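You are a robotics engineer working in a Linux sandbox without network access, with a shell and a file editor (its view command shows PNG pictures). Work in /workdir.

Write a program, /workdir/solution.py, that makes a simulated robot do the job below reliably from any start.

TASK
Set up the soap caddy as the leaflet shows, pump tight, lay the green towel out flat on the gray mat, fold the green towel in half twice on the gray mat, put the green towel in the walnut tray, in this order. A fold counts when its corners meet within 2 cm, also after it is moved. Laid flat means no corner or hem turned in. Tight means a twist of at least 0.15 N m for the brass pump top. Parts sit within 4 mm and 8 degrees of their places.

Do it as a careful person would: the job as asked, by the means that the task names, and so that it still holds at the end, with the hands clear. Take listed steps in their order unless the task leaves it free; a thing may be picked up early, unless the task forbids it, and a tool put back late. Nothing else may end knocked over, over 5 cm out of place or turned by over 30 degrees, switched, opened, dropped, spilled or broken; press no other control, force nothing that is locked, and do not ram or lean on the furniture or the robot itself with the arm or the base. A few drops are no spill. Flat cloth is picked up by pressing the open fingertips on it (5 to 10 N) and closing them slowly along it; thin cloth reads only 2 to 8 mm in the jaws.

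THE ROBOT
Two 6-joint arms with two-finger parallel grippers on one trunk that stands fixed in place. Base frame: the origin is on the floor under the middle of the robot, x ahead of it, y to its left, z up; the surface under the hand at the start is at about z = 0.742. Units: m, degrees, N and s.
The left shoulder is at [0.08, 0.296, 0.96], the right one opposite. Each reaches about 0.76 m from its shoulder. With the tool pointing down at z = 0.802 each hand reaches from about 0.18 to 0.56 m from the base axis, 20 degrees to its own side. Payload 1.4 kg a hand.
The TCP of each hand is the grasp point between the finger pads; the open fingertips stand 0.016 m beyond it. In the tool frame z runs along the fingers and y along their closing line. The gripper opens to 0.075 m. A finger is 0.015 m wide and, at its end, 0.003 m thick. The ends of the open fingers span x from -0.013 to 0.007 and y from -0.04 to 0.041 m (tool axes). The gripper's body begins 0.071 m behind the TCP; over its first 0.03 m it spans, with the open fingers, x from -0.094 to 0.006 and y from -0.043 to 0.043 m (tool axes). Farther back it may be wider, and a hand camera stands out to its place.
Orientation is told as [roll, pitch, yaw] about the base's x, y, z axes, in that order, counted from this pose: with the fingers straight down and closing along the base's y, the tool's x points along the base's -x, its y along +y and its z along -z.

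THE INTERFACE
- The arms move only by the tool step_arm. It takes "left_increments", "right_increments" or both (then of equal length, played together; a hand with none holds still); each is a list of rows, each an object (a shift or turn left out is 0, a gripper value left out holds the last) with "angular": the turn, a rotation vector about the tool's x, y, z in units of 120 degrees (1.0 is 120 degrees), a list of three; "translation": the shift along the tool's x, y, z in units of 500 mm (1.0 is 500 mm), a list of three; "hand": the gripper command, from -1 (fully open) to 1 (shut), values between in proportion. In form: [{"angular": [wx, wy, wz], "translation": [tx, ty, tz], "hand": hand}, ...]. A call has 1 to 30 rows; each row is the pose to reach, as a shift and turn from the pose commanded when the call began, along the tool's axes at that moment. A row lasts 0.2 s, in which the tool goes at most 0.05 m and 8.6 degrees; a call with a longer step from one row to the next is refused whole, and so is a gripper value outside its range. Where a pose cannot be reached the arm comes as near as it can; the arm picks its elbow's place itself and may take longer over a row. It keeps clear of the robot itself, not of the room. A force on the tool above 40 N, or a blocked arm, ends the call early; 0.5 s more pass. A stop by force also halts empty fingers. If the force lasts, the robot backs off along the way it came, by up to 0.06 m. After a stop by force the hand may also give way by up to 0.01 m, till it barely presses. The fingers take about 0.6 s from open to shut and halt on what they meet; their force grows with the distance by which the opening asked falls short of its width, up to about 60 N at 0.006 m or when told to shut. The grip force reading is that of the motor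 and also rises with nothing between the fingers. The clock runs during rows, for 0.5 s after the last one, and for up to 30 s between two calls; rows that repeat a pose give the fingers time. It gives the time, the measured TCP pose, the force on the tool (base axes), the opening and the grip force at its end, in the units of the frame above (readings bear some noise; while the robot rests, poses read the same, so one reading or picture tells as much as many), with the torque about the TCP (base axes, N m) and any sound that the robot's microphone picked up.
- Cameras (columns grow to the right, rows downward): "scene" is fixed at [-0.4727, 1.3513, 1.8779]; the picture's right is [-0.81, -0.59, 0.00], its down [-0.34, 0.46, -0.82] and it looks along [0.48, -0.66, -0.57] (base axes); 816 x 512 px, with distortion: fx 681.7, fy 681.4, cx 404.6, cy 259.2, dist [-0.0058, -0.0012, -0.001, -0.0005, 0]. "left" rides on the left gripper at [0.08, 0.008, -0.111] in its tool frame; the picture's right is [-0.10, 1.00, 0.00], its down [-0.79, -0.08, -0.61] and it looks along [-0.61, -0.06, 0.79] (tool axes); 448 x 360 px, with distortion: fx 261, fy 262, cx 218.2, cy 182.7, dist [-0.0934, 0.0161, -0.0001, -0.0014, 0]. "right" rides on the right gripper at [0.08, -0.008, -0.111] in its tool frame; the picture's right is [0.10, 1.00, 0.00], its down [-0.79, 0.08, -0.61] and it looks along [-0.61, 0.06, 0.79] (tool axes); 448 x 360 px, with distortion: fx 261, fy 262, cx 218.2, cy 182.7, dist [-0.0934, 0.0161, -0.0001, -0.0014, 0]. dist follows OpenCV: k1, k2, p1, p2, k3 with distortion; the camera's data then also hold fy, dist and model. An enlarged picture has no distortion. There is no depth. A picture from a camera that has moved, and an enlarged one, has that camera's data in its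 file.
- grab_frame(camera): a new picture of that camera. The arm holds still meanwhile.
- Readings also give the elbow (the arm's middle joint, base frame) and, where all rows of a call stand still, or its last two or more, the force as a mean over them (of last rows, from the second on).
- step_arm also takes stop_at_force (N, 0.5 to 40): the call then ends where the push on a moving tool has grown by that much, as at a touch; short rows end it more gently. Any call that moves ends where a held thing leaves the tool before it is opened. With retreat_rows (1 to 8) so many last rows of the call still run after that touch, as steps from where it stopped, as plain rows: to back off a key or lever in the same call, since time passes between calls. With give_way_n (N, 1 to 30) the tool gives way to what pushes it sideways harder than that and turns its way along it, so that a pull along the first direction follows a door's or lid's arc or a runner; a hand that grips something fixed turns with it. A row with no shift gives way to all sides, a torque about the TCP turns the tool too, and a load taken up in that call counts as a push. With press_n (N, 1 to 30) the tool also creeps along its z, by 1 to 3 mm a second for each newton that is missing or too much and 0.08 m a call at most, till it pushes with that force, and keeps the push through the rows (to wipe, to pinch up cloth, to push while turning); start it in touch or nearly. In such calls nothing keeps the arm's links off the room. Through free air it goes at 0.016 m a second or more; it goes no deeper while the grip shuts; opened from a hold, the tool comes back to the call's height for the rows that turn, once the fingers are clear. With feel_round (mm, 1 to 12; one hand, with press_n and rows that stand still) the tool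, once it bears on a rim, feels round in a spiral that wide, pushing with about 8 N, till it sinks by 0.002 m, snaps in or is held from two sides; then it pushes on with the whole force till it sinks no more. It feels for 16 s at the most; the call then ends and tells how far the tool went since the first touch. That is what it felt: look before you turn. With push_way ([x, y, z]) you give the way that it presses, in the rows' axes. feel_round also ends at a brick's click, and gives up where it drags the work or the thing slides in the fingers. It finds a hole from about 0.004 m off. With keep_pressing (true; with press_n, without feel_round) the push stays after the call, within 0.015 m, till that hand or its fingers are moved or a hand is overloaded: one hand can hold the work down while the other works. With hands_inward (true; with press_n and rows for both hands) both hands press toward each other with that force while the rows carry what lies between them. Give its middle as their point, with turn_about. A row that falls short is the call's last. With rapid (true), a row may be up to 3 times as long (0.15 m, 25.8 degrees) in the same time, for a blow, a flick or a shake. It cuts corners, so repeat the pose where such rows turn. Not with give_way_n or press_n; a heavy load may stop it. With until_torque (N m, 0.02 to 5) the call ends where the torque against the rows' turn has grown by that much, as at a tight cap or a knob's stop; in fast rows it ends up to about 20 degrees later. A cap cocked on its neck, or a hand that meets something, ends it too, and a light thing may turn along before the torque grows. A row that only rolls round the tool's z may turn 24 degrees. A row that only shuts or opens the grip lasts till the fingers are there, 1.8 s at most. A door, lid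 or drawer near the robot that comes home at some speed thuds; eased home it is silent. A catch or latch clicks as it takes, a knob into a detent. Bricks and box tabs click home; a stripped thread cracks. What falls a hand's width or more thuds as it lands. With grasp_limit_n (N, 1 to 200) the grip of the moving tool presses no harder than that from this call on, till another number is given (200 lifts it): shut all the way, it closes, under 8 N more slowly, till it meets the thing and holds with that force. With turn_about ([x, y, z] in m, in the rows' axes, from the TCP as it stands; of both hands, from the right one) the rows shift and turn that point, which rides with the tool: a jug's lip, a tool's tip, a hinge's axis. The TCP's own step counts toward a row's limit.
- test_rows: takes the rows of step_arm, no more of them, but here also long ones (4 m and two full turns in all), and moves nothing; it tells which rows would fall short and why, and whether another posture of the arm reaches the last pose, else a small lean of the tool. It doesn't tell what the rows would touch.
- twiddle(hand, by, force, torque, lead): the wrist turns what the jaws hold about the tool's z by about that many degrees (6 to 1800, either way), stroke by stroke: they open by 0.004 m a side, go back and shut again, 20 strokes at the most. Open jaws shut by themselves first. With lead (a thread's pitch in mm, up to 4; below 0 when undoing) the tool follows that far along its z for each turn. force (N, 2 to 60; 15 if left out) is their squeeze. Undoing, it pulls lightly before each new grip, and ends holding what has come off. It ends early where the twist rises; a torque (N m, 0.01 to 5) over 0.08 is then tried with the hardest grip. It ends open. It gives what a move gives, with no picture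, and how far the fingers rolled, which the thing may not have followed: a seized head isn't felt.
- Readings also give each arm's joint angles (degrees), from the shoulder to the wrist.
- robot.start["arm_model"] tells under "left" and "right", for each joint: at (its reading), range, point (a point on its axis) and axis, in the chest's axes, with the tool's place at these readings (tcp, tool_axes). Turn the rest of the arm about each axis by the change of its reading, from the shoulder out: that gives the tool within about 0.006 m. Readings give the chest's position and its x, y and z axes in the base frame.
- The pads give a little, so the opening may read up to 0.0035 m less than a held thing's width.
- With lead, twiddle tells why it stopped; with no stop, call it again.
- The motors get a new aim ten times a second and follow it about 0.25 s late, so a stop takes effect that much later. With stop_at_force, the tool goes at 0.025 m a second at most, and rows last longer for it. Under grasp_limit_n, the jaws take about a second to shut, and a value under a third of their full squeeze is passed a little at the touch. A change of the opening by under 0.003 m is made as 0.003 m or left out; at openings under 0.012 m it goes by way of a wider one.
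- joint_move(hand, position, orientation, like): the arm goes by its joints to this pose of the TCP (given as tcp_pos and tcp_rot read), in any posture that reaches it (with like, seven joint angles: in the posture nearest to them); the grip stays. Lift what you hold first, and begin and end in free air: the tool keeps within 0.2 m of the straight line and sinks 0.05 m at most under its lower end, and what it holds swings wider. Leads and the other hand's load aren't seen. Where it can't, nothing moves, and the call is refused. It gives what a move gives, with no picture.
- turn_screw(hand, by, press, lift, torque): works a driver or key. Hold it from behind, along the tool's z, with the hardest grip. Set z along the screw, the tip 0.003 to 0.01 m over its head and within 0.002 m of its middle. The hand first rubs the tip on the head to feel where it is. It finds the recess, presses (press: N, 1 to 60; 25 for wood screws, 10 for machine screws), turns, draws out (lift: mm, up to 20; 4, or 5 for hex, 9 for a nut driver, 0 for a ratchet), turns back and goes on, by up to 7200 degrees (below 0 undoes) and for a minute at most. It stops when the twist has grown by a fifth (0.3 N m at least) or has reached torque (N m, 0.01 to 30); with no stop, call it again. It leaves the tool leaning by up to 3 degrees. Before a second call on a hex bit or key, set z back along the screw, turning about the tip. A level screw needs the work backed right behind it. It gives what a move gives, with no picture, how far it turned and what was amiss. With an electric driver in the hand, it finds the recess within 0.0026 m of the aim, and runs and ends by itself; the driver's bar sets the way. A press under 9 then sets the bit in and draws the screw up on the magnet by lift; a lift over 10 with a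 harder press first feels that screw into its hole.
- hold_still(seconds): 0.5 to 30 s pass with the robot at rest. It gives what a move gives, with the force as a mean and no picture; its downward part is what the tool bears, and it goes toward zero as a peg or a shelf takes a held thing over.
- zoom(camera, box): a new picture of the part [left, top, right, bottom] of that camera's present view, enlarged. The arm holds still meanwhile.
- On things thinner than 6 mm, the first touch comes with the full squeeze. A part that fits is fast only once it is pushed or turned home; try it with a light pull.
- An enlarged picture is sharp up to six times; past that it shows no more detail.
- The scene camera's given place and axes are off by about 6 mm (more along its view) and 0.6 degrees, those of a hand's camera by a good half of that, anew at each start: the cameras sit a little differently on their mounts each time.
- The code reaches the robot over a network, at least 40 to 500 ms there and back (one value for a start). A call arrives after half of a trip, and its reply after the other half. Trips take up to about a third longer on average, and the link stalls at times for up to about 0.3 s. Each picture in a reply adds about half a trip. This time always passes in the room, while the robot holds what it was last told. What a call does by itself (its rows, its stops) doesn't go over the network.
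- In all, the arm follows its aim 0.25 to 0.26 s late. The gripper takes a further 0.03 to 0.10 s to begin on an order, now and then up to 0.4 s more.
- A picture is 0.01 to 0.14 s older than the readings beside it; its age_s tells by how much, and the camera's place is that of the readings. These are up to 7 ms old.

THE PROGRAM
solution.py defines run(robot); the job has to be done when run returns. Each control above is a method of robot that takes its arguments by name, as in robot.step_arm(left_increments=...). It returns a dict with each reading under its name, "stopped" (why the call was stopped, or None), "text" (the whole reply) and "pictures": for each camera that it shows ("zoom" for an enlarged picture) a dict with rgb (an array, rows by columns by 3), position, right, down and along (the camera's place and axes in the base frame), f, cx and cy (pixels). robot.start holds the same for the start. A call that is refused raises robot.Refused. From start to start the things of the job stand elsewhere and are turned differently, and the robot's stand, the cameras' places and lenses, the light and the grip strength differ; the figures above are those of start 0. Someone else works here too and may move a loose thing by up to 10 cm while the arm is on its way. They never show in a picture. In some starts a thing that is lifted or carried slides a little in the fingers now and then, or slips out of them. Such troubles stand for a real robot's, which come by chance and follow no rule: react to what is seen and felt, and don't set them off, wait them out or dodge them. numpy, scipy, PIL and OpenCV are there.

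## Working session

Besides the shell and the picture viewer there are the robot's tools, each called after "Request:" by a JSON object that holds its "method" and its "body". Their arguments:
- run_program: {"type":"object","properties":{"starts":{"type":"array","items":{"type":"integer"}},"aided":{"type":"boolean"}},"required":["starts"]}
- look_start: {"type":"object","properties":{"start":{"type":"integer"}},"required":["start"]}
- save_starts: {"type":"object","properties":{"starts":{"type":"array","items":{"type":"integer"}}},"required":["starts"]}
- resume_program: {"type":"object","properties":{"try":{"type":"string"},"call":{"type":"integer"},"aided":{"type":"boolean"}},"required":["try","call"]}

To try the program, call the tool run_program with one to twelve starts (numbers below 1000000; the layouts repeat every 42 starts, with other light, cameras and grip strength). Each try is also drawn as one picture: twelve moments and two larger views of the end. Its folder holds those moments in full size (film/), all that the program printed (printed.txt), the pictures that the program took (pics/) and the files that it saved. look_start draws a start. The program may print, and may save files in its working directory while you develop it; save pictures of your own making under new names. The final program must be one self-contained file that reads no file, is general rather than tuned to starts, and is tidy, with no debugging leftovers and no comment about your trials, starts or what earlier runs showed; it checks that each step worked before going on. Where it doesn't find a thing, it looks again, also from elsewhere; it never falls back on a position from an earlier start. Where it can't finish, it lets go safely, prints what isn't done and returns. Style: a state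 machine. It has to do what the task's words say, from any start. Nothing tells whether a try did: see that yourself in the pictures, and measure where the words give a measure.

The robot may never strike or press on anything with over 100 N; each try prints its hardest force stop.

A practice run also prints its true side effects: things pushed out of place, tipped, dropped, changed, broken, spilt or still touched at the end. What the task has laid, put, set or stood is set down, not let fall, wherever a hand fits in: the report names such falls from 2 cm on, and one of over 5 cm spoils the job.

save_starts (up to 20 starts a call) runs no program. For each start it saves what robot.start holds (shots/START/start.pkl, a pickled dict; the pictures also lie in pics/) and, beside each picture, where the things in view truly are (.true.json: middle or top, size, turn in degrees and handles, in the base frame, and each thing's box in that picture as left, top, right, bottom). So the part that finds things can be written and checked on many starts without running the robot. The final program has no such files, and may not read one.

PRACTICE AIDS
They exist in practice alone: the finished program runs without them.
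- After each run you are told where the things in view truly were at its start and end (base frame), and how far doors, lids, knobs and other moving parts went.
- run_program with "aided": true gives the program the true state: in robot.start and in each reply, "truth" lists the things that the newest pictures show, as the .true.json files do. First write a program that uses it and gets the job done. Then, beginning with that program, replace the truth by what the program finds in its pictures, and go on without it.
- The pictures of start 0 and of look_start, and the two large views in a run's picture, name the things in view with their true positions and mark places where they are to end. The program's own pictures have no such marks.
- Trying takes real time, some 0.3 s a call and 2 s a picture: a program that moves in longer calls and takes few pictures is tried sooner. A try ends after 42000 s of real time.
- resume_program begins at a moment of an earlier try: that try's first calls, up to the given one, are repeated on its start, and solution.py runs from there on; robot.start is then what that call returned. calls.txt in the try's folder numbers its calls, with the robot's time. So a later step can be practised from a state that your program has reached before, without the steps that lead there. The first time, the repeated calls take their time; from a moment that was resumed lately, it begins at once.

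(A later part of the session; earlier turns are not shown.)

```bash
cd /workdir/dev && cat src/40_motion.py src/50_scout.py
```

```text
# ---------------------------------------------------------------- moving

FRICTION = np.array([0.24, 0.6, 0.56, 0.28, 0.34, 0.27]) * DEG
JOINT_COST = np.array([1.3, 1.3, 1.1, 0.9, 0.9, 0.8])
TABLE_SLAB = Solid(shift([0.5, 0, TABLE - 0.5]), (2, 3, 1))
OVER_THE_TABLE = Solid(shift([0.7, 0, 0.345]), (1, 2, 1))
LINE_OF_SIGHT = unit(np.array([0.0, -0.36, 1.0]))


class Arm:
    """One arm: its latest readings, what it holds, and its calibrated kinematics.

    Joint angles are in the motors' terms, poses are true ones. The wind is how far the command
    leads each joint to overcome its friction; the slack is what the last picture showed to be off.
    """

    def __init__(self, side, start):
        self.side, self.way = side, 1 if side == 'left' else -1
        self.play, self.wind, self.slack = np.zeros((3, 6))
        self.opening = OPEN
        self.held, self.grasp = None, None
        self.note(start)
        self.rig = Rig(side, inverse(forward(side, self.joints)) @ stated_camera(start['pictures'][side]))

    def note(self, reply):
        roll, pitch, yaw = np.array(reply[f'{self.side}_tcp_rot']) * DEG
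        pose = shift(reply[f'{self.side}_tcp_pos']) @ turn('z', yaw) @ turn('y', pitch) @ turn('x', roll)
        self.joints = backward(self.side, pose @ turn('y', np.pi))
        self.width = reply[f'{self.side}_grip_width']
        self.carry_along()

    def carry_along(self):
        if self.held:
            self.held.pose = self.pose() @ self.grasp

    def frames(self, joints):
        return link_frames(self.side, joints + self.rig.error(joints, self.play) + self.slack)

    def pose(self, joints=None):
        return self.rig.tool(self.frames(self.joints if joints is None else joints))

    def solve(self, poses):
        stretch = self.rig.stretch(link_frames(self.side, backward(self.side, poses))) @ self.rig.values[19:]
        joints = backward(self.side, shift(-stretch) @ poses)
        return joints - self.rig.error(joints, self.play) - self.slack

    def outward(self, place):
        """The direction from the arm's base to a place."""
        return bearing(place - ARM_BASE[self.side])

    def balls(self, joints):
        """The arm and the hand's body as balls: centres and radii. The camera is the last."""
        frames = self.frames(joints)
        sets = [(frames[link], np.array(balls)) for link, balls in ARM_BALLS.items()]
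        sets.append((self.rig.tool(frames), HAND_BALLS))
        return (np.concatenate([apply(frame, balls[:, :3]) for frame, balls in sets], -2),
                np.concatenate([balls[:, 3] for _, balls in sets]))

    def obstacle(self, joints=None):
        joints = self.joints if joints is None else joints
        centres, radii = self.balls(joints)
        fingers = apply(self.pose(joints), finger_points(self.width)[::4])
        return Balls(np.vstack([centres, fingers]), np.concatenate([radii, np.full(len(fingers), 0.008)]))

    def room(self, joints, obstacles, points):
        """Clearance of the arm and of these points of the tool frame, for each set of joint angles."""
        centres, radii = self.balls(joints)
        links = len(radii) - len(HAND_BALLS)
        to_itself = (norm(centres[..., :links, :] - centres[..., -1:, :]) - radii[:links] - radii[-1]).min(-1)
        moving = len(ARM_BALLS[1])
        body = np.minimum(to_itself, gap(centres[..., moving:, :], radii[moving:], obstacles)) - 0.004
        return np.minimum(body, gap(apply(self.pose(joints), points), 0.0, obstacles))

    def tool_points(self):
        """The fingers and what they hold, as points of the tool frame."""
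        load = [solid.skin() for solid in self.held.solids(self.grasp)] if self.held else []
        return np.vstack([finger_points(self.width)] + load)

    def commands(self, path):
        """The joint angles to command along a path, from the present ones on, and the winds there."""
        path = np.vstack([self.joints, path])
        winds = [self.wind]
        for step in np.diff(path, axis=0):
            winds.append(np.clip(winds[-1] + 5 * step, -FRICTION, FRICTION))
        return path + winds, np.array(winds)


def joint_line(first, second):
    count = int(np.abs(second - first).max() / (1.5 * DEG)) + 1
    return np.linspace(first, second, count + 1)[1:]


def resample(values, stations, wanted):
    return np.stack([np.interp(wanted, stations, column) for column in np.transpose(values)], -1)


def as_row(step, opening):
    return {'translation': (step[:3, 3] / 0.5).tolist(),
            'angular': (Rotation.from_matrix(step[:3, :3]).as_rotvec() / (120 * DEG)).tolist(),
            'hand': float(np.clip(1 - 2 * opening / OPEN, -1, 1))}


class Body:
    """The robot with what it knows of the room: moves that keep clear of things, and pictures."""

    def __init__(self, robot):
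        self.robot = robot
        self.left, self.right = Arm('left', robot.start), Arm('right', robot.start)
        self.things = make_things()
        self.unseen = {'table': OVER_THE_TABLE, 'ahead': Solid(shift([1.02, 0, 0.88]), (1, 2, 0.3)),
                       'right': Solid(shift([0.5, -0.93, 1]), (2, 1, 2))}
        self.random = np.random.default_rng(0)
        self.wood, self.reply = {}, robot.start

    def other(self, arm):
        return self.left if arm is self.right else self.right

    def solids(self, *but):
        return others(self.things.values(), *but)

    def furniture(self):
        return [TABLE_SLAB, *ROBOT_BODY, *self.unseen.values()]

    def obstacles(self, arm, *but):
        return self.furniture() + self.solids(arm.held, *but) + [self.other(arm).obstacle()]

    def send(self, **arguments):
        """Calls step_arm and takes in its readings; tells whether the rows ran to their end."""
        self.reply = self.robot.step_arm(**arguments)
        self.left.note(self.reply)
        self.right.note(self.reply)
        if self.left.held and 'left the tool' in (self.reply['stopped'] or ''):
            self.lose(self.left)
        return not self.reply['stopped'] and 'out of reach' not in self.reply['text']

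    def drive(self, paths, pace=0.04, twist=8 * DEG, wait=0, **options):
        """Plays paths of joint angles (equally long, by arm); tells whether they ran to their end."""
        plans = {arm: arm.commands(path) for arm, path in paths.items()}
        effort = 1e-6
        for arm, (commands, _) in plans.items():
            poses = forward(arm.side, commands)
            steps = inverse(poses[:-1]) @ poses[1:]
            effort = np.maximum(effort, np.maximum(norm(steps[:, :3, 3]) / pace,
                                                   Rotation.from_matrix(steps[:, :3, :3]).magnitude() / twist))
        stations = np.concatenate([[0], np.cumsum(effort)])
        moments = np.append(np.linspace(0, stations[-1], int(np.ceil(stations[-1])) + 1), [stations[-1]] * wait)
        for first in range(0, len(moments) - 1, 30):
            chunk, rows = moments[first:first + 31], {}
            for arm, (commands, winds) in plans.items():
                poses = forward(arm.side, resample(commands, stations, chunk))
                rows[f'{arm.side}_increments'] = [as_row(step, arm.opening) for step in inverse(poses[0]) @ poses[1:]]
                arm.wind = resample(winds, stations, chunk[-1])
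                for step in np.diff(resample(commands - winds, stations, chunk), axis=0):
                    arm.play = np.clip(arm.play + step / 0.003, -1, 1)
            if not self.send(**rows, **options):
                return False
        return True

    @staticmethod
    def lose(arm):
        thing, arm.held.pose, arm.held = arm.held, None, None
        raise Setback(f'the {thing.name} slipped out of the jaws')

    def follow(self, courses, **options):
        """Moves tools through poses (equally many, by arm)."""
        paths = {arm: arm.solve(np.array(poses)) for arm, poses in courses.items()}
        for arm, path in paths.items():
            if leeway(path, JOINT_RESERVE).min() < min(0, leeway(arm.joints, JOINT_RESERVE)):
                raise Setback(f"a move lies beyond the {arm.side} arm's reach")
        return self.drive(paths, **options)

    def glide(self, arm, *poses, **options):
        """Moves the tool in straight lines through the poses."""
        corners = [arm.pose(), *poses]
        return self.follow({arm: np.vstack([line(a, b, 0.004, 2 * DEG) for a, b in zip(corners, poses)])}, **options)

    def rise(self, arm, height=0.055):
        """Lifts the tool straight up, as far of that height as it reaches."""
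        path = arm.solve(raised(arm.pose(), np.arange(0.005, height + 0.001, 0.005)))
        reachable = np.append(leeway(path, JOINT_RESERVE) >= 0, False).argmin()
        if reachable:
            self.drive({arm: path[:reachable]}, pace=0.015)

    def settle(self, arm, pose, within=0.0006, tries=3):
        """Works off what the soft joints leave of the way to a pose in free air."""
        for _ in range(tries):
            offset, vector = between(arm.pose(), pose)
            if norm(offset * [1, 1, 0.6]) < within and norm(vector) < 15 * within:
                break
            self.glide(arm, pose)

    def set_jaws(self, arms, opening, force=200, wait=1, **options):
        for arm in arms:
            arm.opening = opening
        return self.drive({arm: [arm.joints] for arm in arms}, wait=wait, grasp_limit_n=force, **options)

    def route(self, arm, goal, margin):
        """A clear path of joint angles to the goal, or None. What is held stays low, and upright if it is."""
        obstacles, points = self.obstacles(arm), arm.tool_points()
        ends = np.array([arm.joints, goal])
        end_poses, end_room = arm.pose(ends), arm.room(ends, obstacles, points)
        upright = arm.held and (end_poses @ arm.grasp)[:, 2, 2].min() > 0.95

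        def allowed(joints):
            poses = arm.pose(joints)
            needed = (end_room + 0.2 * cdist(poses[:, :3, 3], end_poses[:, :3, 3])).min(-1) - 0.002
            good = arm.room(joints, obstacles, points) >= np.minimum(margin, needed)
            return good & ((poses @ arm.grasp)[:, 2, 2] > 0.92) if upright else good

        if allowed(joint_line(*ends)).all():
            return joint_line(*ends)
        midway = line(*end_poses, 0.08, 1.0)
        lifted = [arm.solve(raised(pose, np.array([0.025, 0.05, 0.09, 0.14]))) for pose in [end_poses[0], *midway]]
        scattered = ends.mean(0) + self.random.normal(size=(120, 6)) * [0.4, 0.4, 0.4, 0.5, 0.3, 0.7]
        around = arm.solve(shift(self.random.normal(size=(50, 3)) * [0.08, 0.08, 0.008]) @ self.random.choice(midway, 50))
        stops = np.vstack(lifted + [around] * bool(arm.held) + [scattered])
        stops = np.vstack([ends, stops[(leeway(stops) > 3 * DEG) & allowed(stops)][:50]])
        costs = cdist(stops * JOINT_COST, stops * JOINT_COST) + 0.1
        if arm.held:
            costs += 12 * np.maximum(arm.pose(stops)[:, 2, 3] - end_poses[:, 2, 3].max(), 0)
        for _ in range(250):
            distances, previous = dijkstra(costs, indices=1, return_predecessors=True)
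            if not np.isfinite(distances[0]):
                break
            here, legs = 0, []
            while here != 1:
                legs.append(joint_line(stops[here], stops[previous[here]]))
                if not allowed(legs[-1]).all():
                    costs[here, previous[here]] = costs[previous[here], here] = np.inf
                    break
                here = previous[here]
            else:
                return np.vstack(legs)
        return None

    def travel(self, arm, pose, margin=0.018, **options):
        """Takes the tool to a pose on a path that keeps clear of everything known."""
        arm.slack = np.zeros(6)
        goal = arm.solve(pose)
        path = self.route(arm, goal, margin) if leeway(goal, JOINT_RESERVE) > 0 else None
        if path is None:
            raise Setback(f'no clear way for the {arm.side} arm')
        if not self.drive({arm: path}, **options):
            raise Setback(f'the {arm.side} arm was stopped on its way')

    def posture(self, arm, swing, reach, height, tilt, twist=0):
        """A pose given about the arm's own base, in degrees; swing and twist count away from the other arm."""
        way = arm.way * DEG
        place = ARM_BASE[arm.side] * [1, 1, 0] + reach * heading(swing * way) + height * UP
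        return hand_pose(place, (swing + twist) * way, tilt * DEG)

    def park(self, arm):
        self.travel(arm, self.posture(arm, -3, 0.26, 0.99, 10))

    def picture(self, arm, target=None, width=None):
        """A view from the hand's camera: the whole one, or enlarged to that width around a target."""
        box = WHOLE_VIEW
        if target is not None:
            local = apply(inverse(arm.pose() @ arm.rig.mount()), target)
            size = np.array(WHOLE_VIEW[2:])
            half = size / 2 * np.clip(260 * width / norm(local) / size[1], 0.25, 1)
            middle = np.clip(size / 2 + 255 * local[:2] / local[2], half, size - half)
            box = np.concatenate([middle - half, middle + half]).round().astype(int).tolist()
        picture = self.robot.zoom(camera=arm.side, box=box)['pictures']['zoom']
        view = View(picture, arm, self.wood.get(arm.side))
        view.blank(self.other(arm).obstacle())
        self.wood[arm.side] = view.wood
        return view

    def aim(self, arm, target, distance, unlike=(), slant=0.0, subject=None):
        """Brings the camera to look at a target, from near the given slant and unlike the given views."""
        yaw, tilt, lean, span = grid(np.arange(-180, 180, 15) * DEG, np.arange(-35, 66, 10) * DEG,
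                                     np.array([-20, 0, 20]) * DEG, distance * np.array([0.85, 1, 1.2, 1.5]))
        cameras = hand_pose(np.zeros(3), yaw, tilt, lean) @ arm.rig.mount()
        rays = cameras[:, :3, :3] @ LINE_OF_SIGHT
        eyes = target - rays * span[:, None]
        poses = hand_pose(eyes - cameras[:, :3, 3], yaw, tilt, lean)
        joints = arm.solve(poses)
        cost = 0.4 * norm((joints - arm.joints) * JOINT_COST) + 2.5 * np.abs(np.log(span / distance))
        cost += 1.5 * (np.arccos(-rays[:, 2]) - slant) ** 2
        for view in unlike:
            cost += 2 * np.exp(-(norm(rays - unit(target - view.eye)) / 0.45) ** 2)
        order = np.argsort(cost)
        obstacles, points = self.obstacles(arm), arm.tool_points()[::3]
        screens = [solid for solid in self.solids(subject) + ROBOT_BODY if solid.distance(target) > 0.015]
        for batch in np.array_split(order[leeway(joints[order]) > 4 * DEG], 8):
            for k in batch[arm.room(joints[batch], obstacles, points) > 0.025]:
                if not any(solid.hides(eyes[k], target, 0.008) for solid in screens):
                    return self.travel(arm, poses[k])
        raise Setback(f'no place for the {arm.side} camera to look from')


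# ---------------------------------------------------------------- finding things

RINGS = ((0.2, 0.98, 0), (0.3, 1.04, 12), (0.35, 1.09, 30))
SWINGS = {'left': ((-40, 15, 70), (55, 20, -20), (-25, 5, 35)), 'right': ((-40, 5), (5, -25, -55), (-50, -15))}
PARTS = ('bottle', 'candle', 'stand', 'dish', 'soap', 'pump')
TABLE_AREA = ((0.12, -0.75), (0.9, 0.85))
TILES = np.stack(grid(np.arange(0.3, 0.8, 0.15), np.arange(-0.6, 0.7, 0.15), [TABLE]), -1)


def glimpse(views, thing):
    """Finds a large thing roughly, in single pictures of an arm that is not calibrated yet."""
    tries = []
    for view in views:
        middles = TILES[norm(TILES - view.on_level([224, 70], TABLE)) < 0.2]
        tries.append(scan([view], thing, middles, np.arange(0, 360, 10) * DEG, ROBOT_BODY))
    thing.pose, score = ranked(tries)[0]
    if score < 0.35:
        raise Setback(f'the {thing.name} was not found')


class Scout:
    """Finds the things with the hands' cameras, and calibrates the arms on them."""

    def __init__(self, body):
        self.body, self.things = body, body.things
        self.scenery = list(body.things.values())

    def sweep(self, arm):
        """Views of all of the table on the arm's side."""
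        views = []
        for ring, swings in zip(RINGS, SWINGS[arm.side]):
            for swing in swings:
                self.body.travel(arm, self.body.posture(arm, swing, *ring))
                views.append(self.body.picture(arm))
        return views

    def circle(self, arm, thing, distances, slant, width=None):
        """Views of a thing from different sides."""
        views, target = [], thing.centre()
        for distance in distances:
            self.body.aim(arm, target, distance, views, slant, thing)
            views.append(self.body.picture(arm, *((target, width) if width else ())))
        return views

    def find(self, views, thing, tumbled=False):
        """Sets the pose of a thing from these views, or clears it; gives the evidence."""
        solids = self.body.solids(thing) + ROBOT_BODY
        stand, caddy, bottle = (self.things[name] for name in ('stand', 'caddy', 'bottle'))
        if np.ptp(thing.points) > 0.15:
            tries = [scan(views, thing, TILES, np.arange(-28, 29, 7) * DEG, solids)]
        else:
            tries = [seek(views, thing, self.scenery, TABLE_AREA, TABLE, tumbled)]
        if tumbled and thing.name in PARTS and caddy.pose is not None:
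            area = caddy.pose[:2, 3] + [[-0.09], [0.09]]
            tries.append(seek(views, thing, self.scenery, area, TABLE + CADDY_HEIGHT, tumbled))
        for holder, height in ((stand, STAND_HEIGHT), (bottle, THREAD_START)) if thing.name == 'pump' else ():
            if holder.pose is not None:
                poses = raised(holder.pose, height) @ turn('z', np.arange(0, 360, 10) * DEG)
                tries.append(best_pose(views, thing, poses, solids, 0.03, 0.003))
        pose, score = ranked(tries)[0]
        thing.pose = pose if score > 0.15 else None
        return score

    def survey_left(self):
        """Calibrates the left arm on the caddy and finds what stands around it."""
        arm, caddy = self.body.left, self.things['caddy']
        self.body.park(self.body.right)
        views = self.sweep(arm)
        glimpse(views[:6], caddy)
        views += self.circle(arm, caddy, [0.3, 0.22] * 4, 25 * DEG)
        calibrate(arm.rig, views, [caddy], [caddy])
        for name in ('leaflet', 'mat'):
            self.find(views[:9], self.things[name])
        for name in PARTS:
            self.find(views, self.things[name])
        loose = {thing: usual_freedom(thing) for thing in self.scenery if thing.pose is not None}
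        Fit(views, loose, (), self.scenery, [arm.rig]).run((6, 3, 2))
        del self.body.unseen['table']
        if self.things['leaflet'].pose is not None:
            del self.body.unseen['ahead']

    def survey_right(self):
        """Calibrates the right arm on the mat and the tray."""
        body, mat, tray = self.body, self.things['mat'], self.things['tray']
        body.unseen['table'] = OVER_THE_TABLE
        body.park(body.left)
        views = self.sweep(body.right)
        glimpse(views[:4], tray)
        views += self.circle(body.right, tray, [0.32, 0.25] * 3, 25 * DEG)
        calibrate(body.right.rig, views, [mat, tray], [tray])
        body.unseen['right'] = Solid(shift([0.5, tray.pose[1, 3] - 0.69, 1]), (2, 1, 2))
        del body.unseen['table']

    def find_spout(self, views, span=180):
        pump = self.things['pump']
        spout = Thing('spout', pump.colour, pump.pieces[3:5], [])
        poses = pump.pose @ turn('z', np.arange(-span, span + 1, 4) * DEG)
        lowest = apply(poses, spout.points)[..., 2].min(1)
        poses = poses[lowest >= min(TABLE - 0.003, lowest.max())]
        pose, score = best_pose(views, spout, poses, self.body.solids(pump) + pump.solids()[:2], 0, 1)
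        if score > 0.2:
            pump.pose = pose

    def find_wick(self, arm, views):
        """Turns the candle's pose over if the end that shows best belies it: only the top has the wick."""
        candle, views = self.things['candle'], list(views)
        for _ in range(4):
            facing = [unit(view.eye - candle.centre()) @ candle.pose[:3, 2] for view in views]
            best = np.abs(facing).argmax()
            if abs(facing[best]) > 0.5:
                break
            self.body.aim(arm, candle.centre(), 0.21, views[2:], 55 * DEG, candle)
            views.append(self.body.picture(arm, candle.centre(), 0.14))
        end = apply(candle.pose, ball(0.003) * np.linspace(0, 1, 8)[:, None, None] + 2 * candle.middle * (facing[best] > 0))
        redness = sample(views[best].hue[..., 0], views[best].project(end))
        print(' wick', facing[best], np.median(redness) - redness.min())  # DEV
        if (np.median(redness) - redness.min() > 0.14) != (facing[best] > 0):
            candle.pose = candle.pose @ shift(2 * candle.middle) @ turn('x', np.pi)

    def refit(self, views, thing, pose, freedom, reaches):
        """Fits a thing in these views, starting from a pose; gives its new pose and the evidence."""
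        before, thing.pose = thing.pose, pose
        caddy = self.things['caddy']
        anchors = [caddy] if thing.base else []
        Fit(views, {thing: freedom}, anchors, self.scenery, known_cameras=len(views) == 1).run(reaches)
        if thing.name == 'pump' and thing is not self.body.left.held:
            self.find_spout(views)
        pose, thing.pose = thing.pose, before
        return pose, evidence(views, thing, pose, self.body.solids(thing))[0]

    def confirm(self, views, thing):
        """Fits a thing anew, from two views on also tipped; tells whether it is still about where it was."""
        solids = self.body.solids(thing)
        shifted = best_pose(views, thing, [thing.pose], solids, 0.006, 0.001)[0]
        pose, score = self.refit(views, thing, shifted, usual_freedom(thing), (6, 3, 2))
        print('confirm', thing.name, round(score, 2), end=' ')  # DEV
        if len(views) > 1:
            tips = [0 * UP, *heading(np.arange(8) * np.pi / 4) * 11 * DEG, *heading(np.arange(12) * np.pi / 6) * 22 * DEG]
            poses = [nudged(thing.pose, rise * UP, tip) for tip in tips for rise in (0, 0.005, 0.01)]
            start = pose if score > 0.6 else best_pose(views, thing, poses, solids, 0.012, 0.002)[0]
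            tipped, better = self.refit(views, thing, start, ANY_WAY, (10, 6, 3, 2))
            print(round(better, 2), np.concatenate(between(pose, tipped))[2:5] * 1e3, end=' ')  # DEV
            if better > score + 0.05:
                pose, score = tipped, better
        print(np.concatenate(between(thing.pose, pose))[[0, 1, 2, 5]] * 1e3)  # DEV
        if score >= 0.3:
            thing.pose = pose
        return score >= 0.3

    def is_gone(self, views, thing):
        """Whether these views show the thing's place, and show it empty."""
        solids = self.body.solids(thing) + ROBOT_BODY
        shown = [view for view in views if norm(view.eye - thing.centre()) < 0.45
                 and view.share_of(thing, solids) > 0.6]
        return bool(shown) and best_pose(shown, thing, [thing.pose], solids, 0.004, 0.001)[1] < 0.25

    def search(self, arm, thing, views):
        """Finds a thing that is not where it was: in these views, else from higher up, else all over the table."""
        self.body.unseen['table'] = OVER_THE_TABLE
        last = np.append((arm.pose() if thing.pose is None else thing.pose)[:2, 3], TABLE)
        thing.pose, views = None, list(views)
        self.follow_bases()
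        for distance in (0.3, 0.36):
            self.body.aim(arm, last, distance, views[-1:])
            views.append(self.body.picture(arm))
        if self.find(views, thing, tumbled=True) < 0.4:
            views += self.sweep(arm)
            if self.find(views, thing, tumbled=True) < 0.2:
                raise Setback(f'the {thing.name} was not found')
        self.follow_bases()
        del self.body.unseen['table']

    def follow_bases(self):
        for thing in self.scenery:
            if thing.base:
                thing.pose = None if thing.base.pose is None else thing.base.pose @ thing.pose_on_base

    def inspect(self, arm, thing):
        """Looks closely at a part from two sides, and checks that what stands around it is still there."""
        views = []
        for _ in range(4):
            if thing.pose is None:
                self.search(arm, thing, views)
            views, closer = [], []
            for _ in range(2):
                self.body.aim(arm, thing.centre(), 0.21, views, 20 * DEG, thing)
                views.append(self.body.picture(arm))
                closer.append(self.body.picture(arm, thing.centre(), 0.14))
            around = [self.things[name] for name in ('caddy',) + PARTS if name != thing.name]
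            gone = [other for other in around if not other.base and (other.pose is None or self.is_gone(views, other))]
            for lost in gone:
                print('lost', lost.name)  # DEV
                self.search(arm, lost, views)
            if self.confirm(closer, thing):
                return self.find_wick(arm, closer) if thing.name == 'candle' else None
            print('lost', thing.name)  # DEV
            thing.base = None
            self.search(arm, thing, views)
        raise Setback(f'the {thing.name} could not be made out')
```

```bash
cd /workdir/dev && cat src/70_cloth.py
```

```text
# ---------------------------------------------------------------- seeing and holding cloth

TOWEL_SIZES = np.array([(0.355, 0.255), (0.355, 0.128), (0.18, 0.13)])
TIP = np.array([0.0, 0.0, FINGERTIP])
AHEAD, LEFT = np.eye(3)[:2]
EMPTY = 0.0008


def on_mat(place, height=0.0):
    return np.append(place[:2], MAT_TOP + height)


def hand_yaw(arm):
    return bearing(arm.pose()[:3, 1]) - np.pi / 2


def fingertips(arm):
    return apply(arm.pose(), TIP)


class Patch:
    """The towel as these views show it from above: its outline, and where that runs out of sight.

    The smallest rectangle around it has its length along a direction that points to the left.
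    """
    CELL = 0.002

    def __init__(self, views, around, solids, layers=1):
        self.views, self.solids = views, solids
        green, hidden = True, False
        for height in (0.002 * layers, 0.005 * layers):
            self.chart = Chart(around[:2] - 0.4, around[:2] + 0.4, MAT_TOP + height, self.CELL)
            total, count = self.chart.votes(views, GREEN, solids)
            green, hidden = green & (total > 0.5 * count), hidden | (count == 0)
        green = cv2.morphologyEx(cv2.morphologyEx(np.uint8(green), cv2.MORPH_OPEN, disc(1)), cv2.MORPH_CLOSE, disc(3))
        rings = cv2.findContours(green, cv2.RETR_EXTERNAL, cv2.CHAIN_APPROX_NONE)[0]
        ring = max(rings, key=cv2.contourArea, default=np.zeros((3, 1, 2), np.int32))
        self.area = cv2.contourArea(ring) * self.CELL ** 2
        self.outline = self.chart.place(ring[:, 0])
        self.inside = self.chart.points[cv2.drawContours(np.zeros_like(green), [ring], 0, 1, -1) > 0]
        self.middle = self.inside.mean(0)
        self.unsure = self.outline[cv2.dilate(np.uint8(hidden), disc(3))[ring[:, 0, 1], ring[:, 0, 0]] > 0]
        box = self.chart.place(cv2.boxPoints(cv2.minAreaRect(ring)))
        sides = sorted(np.diff(box[:3], axis=0), key=norm, reverse=True)
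        self.size = norm(np.array(sides))
        self.along = heading(bearing(sides[0]) % np.pi)
        self.across = np.cross(self.along, UP)

    def corner(self, way, near=None, within=0.04):
        """The outline's farthest point that way (near a place, if given), and the direction from it into the cloth."""
        reach = self.outline @ unit(way)
        if near is not None:
            reach -= 10 * np.maximum(norm((self.outline - near)[:, :2]) - within, 0)
        tip = self.outline[reach > reach.max() - 0.0015]
        tip = tip[norm(tip - self.outline[reach.argmax()]) < 0.015].mean(0)
        inside = self.inside - tip
        return tip, unit(inside[norm(inside) < 0.04].sum(0))

    def sharp_corners(self):
        before, after = (unit(np.roll(self.outline, k, 0) - self.outline) for k in (14, -14))
        sharpness = norm(before + after) * np.sign(np.cross(before, after)[:, 2])
        found = []
        while sharpness.max() > 1:
            best = sharpness.argmax()
            found.append(self.corner(-before[best] - after[best], self.outline[best], 0.01))
            sharpness[norm(self.outline - self.outline[best]) < 0.035] = 0
        return found

    def square_corner(self, end, side):
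        """Where a rectangular towel has its corner: at the left or right end (1, -1), far or near (1, -1)."""
        return self.corner(end * self.along + side * self.across)[0]

    def end(self, end):
        """The middle of a rectangular towel's left or right end."""
        return (self.square_corner(end, 1) + self.square_corner(end, -1)) / 2

    def misfit(self, folds):
        """How far the outline and its corners are off the rectangle of a towel with so many folds."""
        half, axes = TOWEL_SIZES[folds] / 2, np.array([self.along, self.across])
        signs = np.array(list(itertools.product((-1, 1), repeat=2)))
        corners = np.array([self.square_corner(*sign) for sign in signs])
        short = (half - (corners - self.middle) @ axes.T * signs).sum(-1) / np.sqrt(2)
        beyond = (np.abs((self.outline - self.middle) @ axes.T) - half).max(-1)
        return max(short.max(), np.abs(beyond).max())

    def overhang(self, pose, size):
        """How far the outline passes beyond a rectangle."""
        return (np.abs(apply(inverse(pose), self.outline)[:, :2]) - np.array(size) / 2).max()

    def hem(self, start, end):
        """From 0 to 1: how plainly an edge of cloth runs all the way from one place to another."""
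        across = np.cross(UP, unit(end - start)) * np.linspace(-0.008, 0.008, 17)[:, None]
        strip = np.linspace(start, end, 100)[:, None] + across
        total, count = np.zeros((2, len(strip)))
        for view in self.views:
            light = np.log(sample(view.rgb, view.project(strip)) + 4)
            contrast = norm(np.diff(cv2.GaussianBlur(light, (0, 0), 0.7, sigmaY=3), axis=1)).max(1) / 0.025
            contrast += np.ptp(sample(view.likeness(GREEN), view.project(strip)), axis=1) > 0.8
            seen = view.shows(strip, self.solids).all(1)
            total, count = total + seen * np.minimum(contrast, 1), count + seen
        return (total / np.maximum(count, 1)).sum() / max((count > 0).sum(), 1)

    def edge(self, side):
        """The left and right corners on the far (1) or near (-1) side of a towel that lies about flat."""
        return [self.corner(end * LEFT + side * AHEAD) for end in (1, -1)]

    def upper_edge(self):
        """The left and right corners of the upper flap's long edge, for a towel folded along its diagonal."""
        edges = []
        for end in (1, -1):
            wedge, inward = self.corner(end * self.along), -end * self.along
            starts = [wedge[0] + 0.06 * inward + rise * self.across for rise in np.arange(0.025, 0.066, 0.01)]
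            ends = [wedge[0] + 0.18 * inward + rise * self.across for rise in np.arange(0.09, 0.151, 0.01)]
            plain = max(self.hem(*pair) for pair in itertools.product(starts, ends))
            edges.append(([wedge, self.corner(self.across + 0.7 * inward)][::end], plain))
        print(' flaps', [round(e[1], 2) for e in edges])  # DEV
        return ranked(edges)[0][0]


class Hands:
    """Pinches cloth, and leads it along paths of the fingertips with one hand or both."""

    def __init__(self, body):
        self.body = body

    def patch(self, views, around, layers=1):
        tray = self.body.things['tray']
        return Patch(views, around, self.body.solids(tray) + ROBOT_BODY, layers)

    def strain(self, arm, poses, opening, shun_other=True):
        """The cost of each of these hand poses in reach and room."""
        joints = arm.solve(poses)
        cost = shortfall(np.minimum(leeway(joints), joints[..., 2] - 43 * DEG), -DEG, 12 * DEG)
        obstacles = self.body.obstacles(arm)[:None if shun_other else -1]
        some = np.isfinite(cost)
        room = arm.room(joints[some], obstacles, finger_points(opening)[::2] - [0, 0, 0.012])
        cost[some] += shortfall(room, 0.0, 0.012)
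        return cost

    def poise(self, arm, spot, yaws, opening, lean=0.0, height=0.06):
        """Brings the open hand over a spot, turned about to one of the yaws; gives the pose to pinch in."""
        yaw, swerve, tilt = grid(yaws, np.arange(-60, 61, 5) * DEG, np.arange(-30, 51, 5) * DEG)
        poses = hand_pose(spot + opening / 2 * abs(np.sin(lean)) * UP, yaw + swerve, tilt, lean) @ shift(-TIP)
        cost = self.strain(arm, poses, opening) + self.strain(arm, raised(poses, height), opening)
        cost += 3 * tilt ** 2 + 6 * swerve ** 2 + 0.3 * wrap(yaw - arm.outward(spot)) ** 2
        if not np.isfinite(cost.min()):
            raise Setback(f'the {arm.side} hand cannot get at the towel')
        k = cost.argmin(); print('poise', arm.side, spot * 1e3, round(cost.min(), 1), wrap(np.array([yaw[k], swerve[k], tilt[k]])) / DEG)  # DEV
        arm.opening = opening
        self.body.travel(arm, raised(poses[cost.argmin()], height))
        return poses[cost.argmin()]

    def drift(self, arm, mark, outward, layers=1):
        """How far a mark on the outline lies from where it was taken to be, as the poised hand's camera shows it."""
        patch = self.patch([self.body.picture(arm)], mark, layers)
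        offset = on_mat(patch.corner(outward, mark, 0.015)[0]) - on_mat(mark)
        print(' drift', arm.side, offset * 1e3)  # DEV
        if norm(offset) > 0.025:
            raise Setback('the towel has moved')
        return offset

    def poise_at_corner(self, arm, corner, yaw=None):
        tip, inward = corner
        yaws = bearing(inward) + np.array([0, np.pi]) if yaw is None else [yaw]
        pose = self.poise(arm, on_mat(tip + 0.018 * inward), yaws, 0.05)
        return shift(self.drift(arm, tip, -inward)) @ pose

    def pinch(self, poses):
        """Comes down to these poses (by arm), presses the fingertips on the cloth and closes them along it."""
        body = self.body
        for height in (0.015, 0.0):
            body.follow({arm: [raised(pose, height)] for arm, pose in poses.items()}, pace=0.01)
        rows = {f'{arm.side}_increments': [as_row(np.eye(4), arm.opening * min(1, k / 8)) for k in range(11, -2, -1)]
                for arm in poses}
        if not body.send(**rows, press_n=5, grasp_limit_n=200):
            body.set_jaws(poses, 0.0, wait=3)
        for arm in poses:
            arm.opening = 0.0
            print(' pinched', arm.side, arm.width, between(poses[arm], arm.pose())[0] * 1e3)  # DEV
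        if min(arm.width for arm in poses) < EMPTY:
            raise Setback('the jaws missed the towel')

    def course(self, arm, points, yaws, alone):
        """Hand poses along a path of the fingertips: steady, upright and near the yaws, as reach and room allow."""
        swerve, tilt = grid(np.arange(-60, 61, 15) * DEG, np.arange(-30, 81, 10) * DEG)
        poses = hand_pose(points[:, None], yaws[:, None] + swerve, tilt) @ shift(-TIP)
        costs = self.strain(arm, poses, 0.005, alone) + tilt ** 2 + swerve ** 2
        before, total, trail = arm.pose()[None], np.zeros(1), []
        for row, cost in zip(poses, costs):
            steps = total + 8 * cdist(row[:, :3, :3].reshape(-1, 9), before[:, :3, :3].reshape(-1, 9)) ** 2
            before, total = row, steps.min(1) + cost
            trail.append(steps.argmin(1))
        if not np.isfinite(total.min()):
            raise Setback(f'the {arm.side} hand cannot lead the towel there')
        chosen = [total.argmin()]
        for previous in trail[:0:-1]:
            chosen.append(previous[chosen[-1]])
        print(' course', arm.side, np.array([swerve[chosen[0]], tilt[chosen[0]]]) / DEG, end='')  # DEV
        return poses[np.arange(len(points)), chosen[::-1]]

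    def lead(self, ways, yaws=None, pace=0.025):
        """Moves the fingertips through points (equally many, by arm), the hands turning toward the yaws."""
        corners = {arm: np.vstack([fingertips(arm), way]) for arm, way in ways.items()}
        lengths = np.max([norm(np.diff(points, axis=0)) for points in corners.values()], 0)
        moments = np.hstack([np.linspace(k, k + 1, int(length / 0.03) + 2)[1:] for k, length in enumerate(lengths)])
        courses = {}
        for arm, points in corners.items():
            turns = hand_yaw(arm) + np.linspace(0, wrap(yaws[arm] - hand_yaw(arm)) if yaws else 0, len(moments))
            courses[arm] = self.course(arm, resample(points, range(len(points)), moments), turns, len(ways) == 1)
        if len(ways) == 2:
            for poses in zip(*courses.values()):
                one, other = (arm.obstacle(arm.solve(pose)) for arm, pose in zip(courses, poses))
                if gap(one.centres, one.radii, [other]) < 0.005:
                    raise Setback('the hands would meet')
        self.carry(courses, pace)
        for arm in ways if len(ways) == 2 else ():
            self.note_pull(arm, courses[arm][-1])

    def carry(self, courses, pace):
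        if not self.body.follow(courses, pace=pace) or min(arm.width for arm in courses) < EMPTY:
            raise Setback('the towel slipped or caught on something')

    def note_pull(self, arm, goal):
        """Taut cloth holds a hand back from its goal; the next move must not add that to the command again."""
        away = unit(fingertips(arm) - fingertips(self.body.other(arm)))
        behind = max(between(arm.pose(), goal)[0] @ away, 0.0)
        arm.wind = arm.wind + arm.solve(shift(behind * away) @ arm.pose()) - arm.solve(arm.pose())

    def let_go(self, arms, opening=0.045):
        self.body.set_jaws(arms, opening, wait=3)
        for arm in arms:
            self.body.rise(arm)

    def stand_by(self, arm):
        self.body.travel(arm, self.body.posture(arm, 25, 0.26, 0.99, 10))

    def lookout(self, arm, upward=0.0):
        """A view of the mat from high over the hand's half of it."""
        mat = self.body.things['mat'].pose[:3, 3]
        height, tilt = grid(np.arange(0.28, 0.43, 0.01), np.arange(0, 31, 5) * DEG)
        eyes = mat + np.stack([-0.16 - height * np.tan(tilt + 3 * DEG), 0.15 * arm.way + 0 * tilt, height], -1)
        poses = hand_pose(eyes, 0, tilt + upward) @ shift(-arm.rig.mount()[:3, 3])
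        arm.opening = 0.015
        self.body.travel(arm, poses[(self.strain(arm, poses, 0.02) + tilt - 8 * height).argmin()])
        return self.body.picture(arm)
```

```bash
cd /workdir/dev && cat src/80_towel.py src/90_job.py; cat mk.sh t_towel.py t_job.py
```

```text
# ---------------------------------------------------------------- spreading, folding and stowing the towel

TRAY_INSIDE = (0.168, 0.218)
HANDY_REACH = 0.42


class Laundry:
    """The steps with the towel. Paths are given as (ahead, left, up) from the middle of the working place."""

    def __init__(self, body, scout):
        self.body, self.scout, self.hands = body, scout, Hands(body)
        self.mat, self.tray = body.things['mat'], body.things['tray']
        self.both = (body.left, body.right)

    def centre(self):
        """Where the flat towel's middle is to lie: on the mat, as handy for the arms as that allows."""
        middle = on_mat(self.mat.pose[:3, 3])
        return middle + np.clip(HANDY_REACH - middle[0], -0.015, 0.015) * AHEAD

    def span(self):
        return norm(fingertips(self.body.left) - fingertips(self.body.right))

    def look(self, layers=1):
        """The towel on the mat, as both cameras show it."""
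        views = [self.hands.lookout(arm) for arm in self.both]
        patch = self.hands.patch(views, self.centre(), layers)
        if len(patch.unsure):
            views += [self.hands.lookout(arm, 20 * DEG) for arm in self.both]
            patch = self.hands.patch(views, self.centre(), layers)
        return patch

    def look_at(self, arm, place, layers):
        views = []
        for distance in (0.32, 0.3):
            self.body.aim(arm, on_mat(place, 0.02), distance, views, 25 * DEG)
            views.append(self.body.picture(arm))
        return self.hands.patch(views, place, layers)

    def locate(self, layers):
        """The towel wherever it lies: on the mat, else as the hand on its side of the table sees it."""
        patch = self.look(layers)
        if patch.area > 0.006 and abs(patch.middle[1] - self.centre()[1]) < 0.19:
            return patch
        for arm in self.both[::-1]:
            self.hands.stand_by(self.body.other(arm))
            patch = self.hands.patch(self.scout.sweep(arm), self.centre() + [0.1, 0.3 * arm.way, 0], 4)
            if patch.area > 0.006:
                return self.look_at(arm, patch.middle, 4)
        raise Setback('the towel was not found')

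    def lead_both(self, path, span, toe=None, pace=0.025):
        """Leads the hands abreast along a path of (ahead, up), turning them outward to the toe (degrees)."""
        points = self.centre() + np.insert(path, 1, 0, axis=1)
        yaws = None if toe is None else {arm: arm.way * toe * DEG for arm in self.both}
        self.hands.lead({arm: points + span / 2 * arm.way * LEFT for arm in self.both}, yaws, pace)

    def stretch(self, ahead, height, most, toe):
        """Brings the hands abreast and draws them apart until the cloth between them is taut."""
        self.lead_both([(ahead, height)], self.span(), toe)
        while self.span() < most - 0.02:
            before = self.span()
            self.lead_both([(ahead, height)], min(before + 0.045, most))
            print(' span', round(self.span() * 1e3), end='')  # DEV
            if self.span() < before + 0.015:
                break

    def put_down(self, arms):
        """Lowers what these hands hold of the towel, away from the caddy and the table's edge, and lets go."""
        places = {arm: fingertips(arm) - self.centre() for arm in arms}
        height = max(place[2] for place in places.values())
        if height > 0.2 and len(arms) == 1:
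            places = {arm: np.array([-0.04, 0.13 * arm.way, height]) for arm in arms}
        if height > 0.04:
            self.hands.lead({arm: [self.centre() + np.clip(place, [-0.1, -1, 0], [0.12, 0.19, 0.03])]
                             for arm, place in places.items()})
        self.hands.let_go(arms)

    def take_heap(self, patch):
        """Pinches the towel as it lies: on the mat by a tip, else by its middle. Gives the arm and how long it hangs."""
        hands, random, aside = self.hands, self.body.random, patch.middle[1] - self.centre()[1]
        arm = self.body.left if (patch.middle[1] if abs(aside) < 0.15 else aside) > 0 else self.body.right
        hands.stand_by(self.body.other(arm))
        tips = [corner for corner in patch.sharp_corners() if 0.25 < norm((corner[0] - ARM_BASE[arm.side])[:2]) < 0.55
                and (np.abs(corner[0] - self.centre())[:2] < (0.16, 0.22)).all()]
        if tips:
            hands.pinch({arm: hands.poise_at_corner(arm, tips[random.integers(min(2, len(tips)))])})
            return arm, 0.4
        wanted = patch.middle - 0.02 * heading(arm.outward(patch.middle)) + random.normal(size=3) * 0.005
        spot = patch.inside[norm(patch.inside - wanted).argmin()]
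        hands.pinch({arm: hands.poise(arm, on_mat(spot, 0.01), [arm.outward(spot)], 0.06, height=0.08)})
        return arm, 0.28

    def trail(self, arm, length):
        """Lets the towel hang from one hand, then lays it out toward that hand's side, its lowest corner trailing."""
        hands, way, here = self.hands, arm.way, on_mat(fingertips(arm))
        middle = self.centre() + [-0.04, 0.01 if way > 0 else -0.06, 0]
        start, inward = middle - 0.45 * length * way * LEFT, unit(middle - here)
        hands.lead({arm: [here + 0.04 * inward + 0.2 * UP, here + 0.12 * inward + 0.34 * UP,
                          start + max(length, 0.34) * UP]}, {arm: -50 * way * DEG})
        arc = [(0.15, 0.9), (0.55, 0.6), (0.9, 0.25)]
        hands.lead({arm: [start + length * (side * way * LEFT + up * UP) for side, up in arc]}, {arm: -70 * way * DEG})

    def take_tail(self, arm):
        """Pinches the tip that trails on this hand's side while the other hand holds the towel."""
        for last in (False, False, True):
            try:
                corner = self.hands.patch([self.hands.lookout(arm)], self.centre()).corner(arm.way * LEFT)
                return self.hands.pinch({arm: self.hands.poise_at_corner(arm, corner)})
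            except Setback:
                if last:
                    raise
                self.hands.let_go([arm])

    def shake_out(self, patch):
        """Passes the towel from hand to hand until they hold opposite corners, and lays it down folded between them."""
        arm, length = self.take_heap(patch)
        for passes_left in range(6, -1, -1):
            self.trail(arm, length)
            self.take_tail(self.body.other(arm))
            note(self, 'trail %s %.3f' % (arm.side, self.span()))  # DEV
            self.stretch(-0.03, 0.1, 0.43, -35)
            note(self, 'stretched %.3f' % self.span())  # DEV
            if self.span() > 0.37 or not passes_left:
                break
            self.lead_both([(-0.03, 0.035)], self.span() - 0.01)
            self.hands.let_go([arm])
            self.hands.stand_by(arm)
            arm, length = self.body.other(arm), 0.4
        span = self.span() - 0.006
        self.lead_both([(0, 0.24), (0.14, 0.24)], span, -50)
        note(self, 'diagonal %.3f' % self.span(), 1)  # DEV
        self.lead_both([(0.13, 0.215), (0.07, 0.19), (0, 0.15), (-0.07, 0.08), (-0.11, 0.02), (-0.115, 0.006)], span, -70)
        self.hands.let_go(self.both)

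    def lay_out(self, edge, way):
        """Lifts the towel by the corners of a long edge and lays it down in a shallow arc, ahead (1) or back (-1)."""
        hands, normal = self.hands, np.cross(edge[0][0] - edge[1][0], UP)
        hands.pinch({arm: hands.poise_at_corner(arm, corner, bearing(normal) + arm.way * way * 35 * DEG)
                     for arm, corner in zip(self.both, edge)})
        note(self, 'edge %d' % way)  # DEV
        hands.lead({arm: [fingertips(arm) + 0.08 * UP] for arm in self.both})
        self.stretch(0, 0.25, 0.34, 20 * way)
        span = self.span() - 0.003
        self.lead_both([(-0.14 * way, 0.25)], span)
        note(self, 'hang %.3f' % self.span(), 1)  # DEV
        arc = np.array([(-0.135, 0.22), (-0.07, 0.19), (0, 0.135), (0.06, 0.07), (0.1, 0.02), (0.115, 0.003)])
        self.lead_both(arc * [way, 1], span, 35 * way)
        hands.let_go(self.both)

    def fold_lengthwise(self, patch):
        """Lays the near edge on the far one with both hands; a far towel is drawn closer on the way."""
        hands, ahead, poses = self.hands, patch.across, {}
        for arm in self.both:
            tip, outward = patch.square_corner(arm.way, -1), arm.way * patch.along
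            pose = hands.poise(arm, on_mat(tip + 0.012 * ahead - 0.02 * outward), [bearing(-outward)], 0.04)
            poses[arm] = shift(hands.drift(arm, tip, outward - ahead)) @ pose
        hands.pinch(poses)
        note(self, 'pinched')  # DEV
        draw = np.clip(patch.middle[0] + 0.05 - HANDY_REACH, 0, 0.11)
        path = [(-draw, 0.03), (0.033 - draw, 0.055), (0.113 - draw, 0.09)]
        hands.lead({arm: [on_mat(fingertips(arm) + forth * ahead, up) for forth, up in path] for arm in self.both},
                   pace=0.015)
        goals = {}
        for arm in self.both:
            outward = arm.way * patch.along
            expected = patch.square_corner(arm.way, 1) - (draw + 0.015) * ahead
            seen = hands.patch([self.body.picture(arm)], expected).corner(outward + ahead, expected)[0]
            print(' far', (seen - expected) * 1e3)  # DEV
            goals[arm] = on_mat(seen - 0.035 * ahead - 0.02 * outward)
        note(self, 'apex', 1)  # DEV
        for path in ([(-0.035, 0.065), (-0.015, 0.045), (0, 0.03)], [(0, 0.02)]):
            hands.lead({arm: [goals[arm] + forth * ahead + up * UP for forth, up in path] for arm in self.both},
                       pace=0.012)
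        note(self, 'over')  # DEV
        hands.let_go(self.both, 0.03)

    def pinch_end(self, arm, patch, end, bite, opening, layers, lean=0.0):
        """Pinches the middle of the folded towel's left or right end, the outer finger coming down beside it."""
        outward, mark = end * patch.along, patch.end(end)
        pose = self.hands.poise(arm, on_mat(mark - bite * outward), [bearing(patch.across)], opening, end * lean)
        self.hands.pinch({arm: shift(self.hands.drift(arm, mark, outward, layers) @ outward * outward) @ pose})

    def fold_across(self, patch):
        """Lays one end on the other with one hand, while the other hand's camera watches."""
        hands = self.hands
        arm, watcher = self.both if patch.middle[1] > 0.02 else self.both[::-1]
        onward = -arm.way * patch.along
        self.pinch_end(arm, patch, arm.way, 0.012, 0.055, 2)
        note(self, 'pinched')  # DEV
        hands.lead({arm: [on_mat(patch.end(arm.way) + forth * onward, up) for forth, up in ((0.06, 0.07), (0.12, 0.11))]},
                   pace=0.015)
        seen = hands.patch([self.body.picture(watcher)], patch.middle, 2)
        goal = np.mean([seen.corner(onward + side * patch.across, patch.square_corner(watcher.way, side))[0]
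                        for side in (-1, 1)], 0)
        print(' end', (goal - patch.end(watcher.way)) * 1e3)  # DEV
        hands.stand_by(watcher)
        for path in ([(0.175, 0.135), (0.09, 0.09), (0.04, 0.045)], [(0.038, 0.032)]):
            hands.lead({arm: [on_mat(goal - back * onward, up) for back, up in path]}, pace=0.015)
        note(self, 'over', 1)  # DEV
        hands.let_go([arm], 0.04)

    def stow(self, patch):
        """Draws the folded towel into the tray by its right end, which keeps its layers in line."""
        body, hands, arm = self.body, self.hands, self.body.right
        hands.stand_by(body.left)
        self.pinch_end(arm, patch, -1, 0.025, OPEN, 4, 14 * DEG)
        note(self, 'pinched')  # DEV
        hold = arm.pose()
        move = (shift(self.tray.pose[:3, 3] + 0.006 * UP) @ turn('z', wrap(bearing(self.tray.pose[:3, 1]) - bearing(patch.along), np.pi))
                @ shift(-on_mat(patch.middle)))
        start = [shift(back * patch.along + up * UP) @ hold for back, up in ((0, 0.03), (-0.02, 0.06))]
        finish = [move @ shift(back * patch.along + up * UP) @ hold for back, up in ((0.12, 0.06), (0.03, 0.05), (0, 0.025))]
        body.glide(arm, *start, *finish, pace=0.015)
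        body.glide(arm, raised(move @ hold, 0.004), pace=0.01)
        hands.let_go([arm], 0.06)


# ---------------------------------------------------------------- the job

class Job:
    """The state machine. Each state does its step, checks it, and gives the next state.

    The steps with the towel are checked by the state that looks at it. After a setback the hands
    are freed and the step is tried again, a limited number of times.
    """
    LOOK = 'look at the towel'

    def __init__(self, robot):
        self.body = Body(robot)
        self.scout = Scout(self.body)
        self.fitter = Fitter(self.body, self.scout)
        self.laundry = Laundry(self.body, self.scout)
        self.troubles = (Setback, robot.Refused)
        self.towel, self.lays, self.folds = None, [], 0
        self.caddy_states = {
            'find the things': self.find_things,
            'seat the bottle': lambda: self.seat('bottle', 'set the pump on'),
            'set the pump on': lambda: self.seat('pump', 'tighten the pump'),
            'tighten the pump': self.tighten_pump,
            'seat the candle': lambda: self.seat('candle', 'seat the dish'),
            'seat the dish': lambda: self.seat('dish', 'seat the soap'),
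            'seat the soap': lambda: self.seat('soap', 'find the tray'),
            'find the tray': self.find_tray,
        }
        self.towel_states = {
            self.LOOK: self.look_at_towel,
            'shake the towel out': self.shake_out,
            'open the towel': self.open_out,
            'lay the towel flat': self.lay_flat,
            'fold the towel': self.fold,
            'put the towel in the tray': self.stow,
        }

    def find_things(self):
        self.scout.survey_left()
        return 'seat the bottle'

    def seat(self, name, following):
        if name == 'bottle':
            self.fitter.clear_the_way()
        self.fitter.place(name)
        return following

    def tighten_pump(self):
        return 'seat the candle' if self.fitter.tighten() else 'set the pump on'

    def find_tray(self):
        self.scout.survey_right()
        return self.LOOK

    def look_at_towel(self):
        """Checks the last step with the towel and chooses the one that it needs next."""
        towel = self.towel = self.laundry.locate(2 ** self.folds)
        note(self.laundry, 'look f%d a%.2f %s mis %.0f over %.0f' % (self.folds, towel.area / TOWEL_SIZES[self.folds].prod(), (towel.size * 1e3).round(), towel.misfit(self.folds) * 1e3, towel.overhang(self.laundry.mat.pose, MAT_SIZE) * 1e3), 2)  # DEV
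        if towel.misfit(self.folds) < 0.012 and towel.overhang(self.laundry.mat.pose, MAT_SIZE) < 0.01:
            return 'fold the towel' if self.folds < 2 else 'put the towel in the tray'
        spread = towel.area / TOWEL_SIZES[0].prod()
        if not self.folds and spread > 0.68 and len(self.lays) < 5:
            return 'lay the towel flat'
        if not self.folds and spread > 0.4 and towel.size[0] > 0.38 and not self.lays:
            return 'open the towel'
        return 'shake the towel out'

    def shake_out(self):
        self.lays, self.folds = [], 0
        self.laundry.shake_out(self.towel)
        return self.LOOK

    def open_out(self):
        self.laundry.lay_out(self.towel.upper_edge(), 1)
        self.lays.append(1)
        return self.LOOK

    def lay_flat(self):
        """Lays the towel anew by its longer edge; between two alike, by the one that trailed last time."""
        def merit(side):
            (left, _), (right, _) = self.towel.edge(side)
            return norm(left - right) - 0.02 * ([side] == self.lays[-1:])

        self.lays.append(max((-1, 1), key=merit))
        self.laundry.lay_out(self.towel.edge(self.lays[-1]), self.lays[-1])
        return self.LOOK

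    def fold(self):
        (self.laundry.fold_across if self.folds else self.laundry.fold_lengthwise)(self.towel)
        self.folds += 1
        return self.LOOK

    def stow(self):
        self.laundry.stow(self.towel)
        towel = self.laundry.look_at(self.body.right, self.laundry.tray.centre(), 4)
        note(self.laundry, 'tray %s mis %.0f over %.0f' % ((towel.size * 1e3).round(), towel.misfit(2) * 1e3, towel.overhang(self.laundry.tray.pose, TRAY_INSIDE) * 1e3), 2)  # DEV
        return None

    def free_hands(self):
        """Sets down what is held, opens the jaws and lifts them clear."""
        body = self.body
        if body.left.held and body.left.width > 0.012:
            body.rise(body.left)
            self.fitter.set_aside()
        pinching = [arm for arm in self.laundry.both if self.towel and not arm.opening and arm.width > EMPTY]
        if pinching:
            self.laundry.put_down(pinching)
        for arm in (body.left, body.right):
            if arm.held:
                arm.held.pose, arm.held = None, None
            if arm.pose()[2, 3] < TABLE + 0.15:
                body.set_jaws([arm], min(OPEN, arm.width + 0.012))
                body.rise(arm, 0.08)

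    def run(self, state='find the things'):
        states, tries, upset = {**self.caddy_states, **self.towel_states}, Counter(), False
        while state and tries[state] < (5 if state in self.caddy_states else LOOKS):
            tries[state] += 1
            try:
                if upset:
                    self.free_hands()
                checkpoint(self.body, state, lays=self.lays, folds=self.folds)  # DEV
                state, upset = states[state](), False
            except self.troubles as trouble:
                print(f'Setback in "{state}": {trouble}')
                state, upset = state if state in self.caddy_states else self.LOOK, True
        if state:
            steps = list(states)
            print('Not done:', ', '.join(steps[steps.index(state):]))


def run(robot):
    Job(robot).run()
cd /workdir/dev; cat x.py $1 > /tmp/t.py; python build.py /tmp/t.py; python -m py_compile ../solution.py
def main(rec):
    j=Job(rec); j.scout.survey_left(); j.run('find the tray')
def main(rec):
    j=Job(rec); j.run(); j.body.park(j.body.left); checkpoint(j.body,'end')
```

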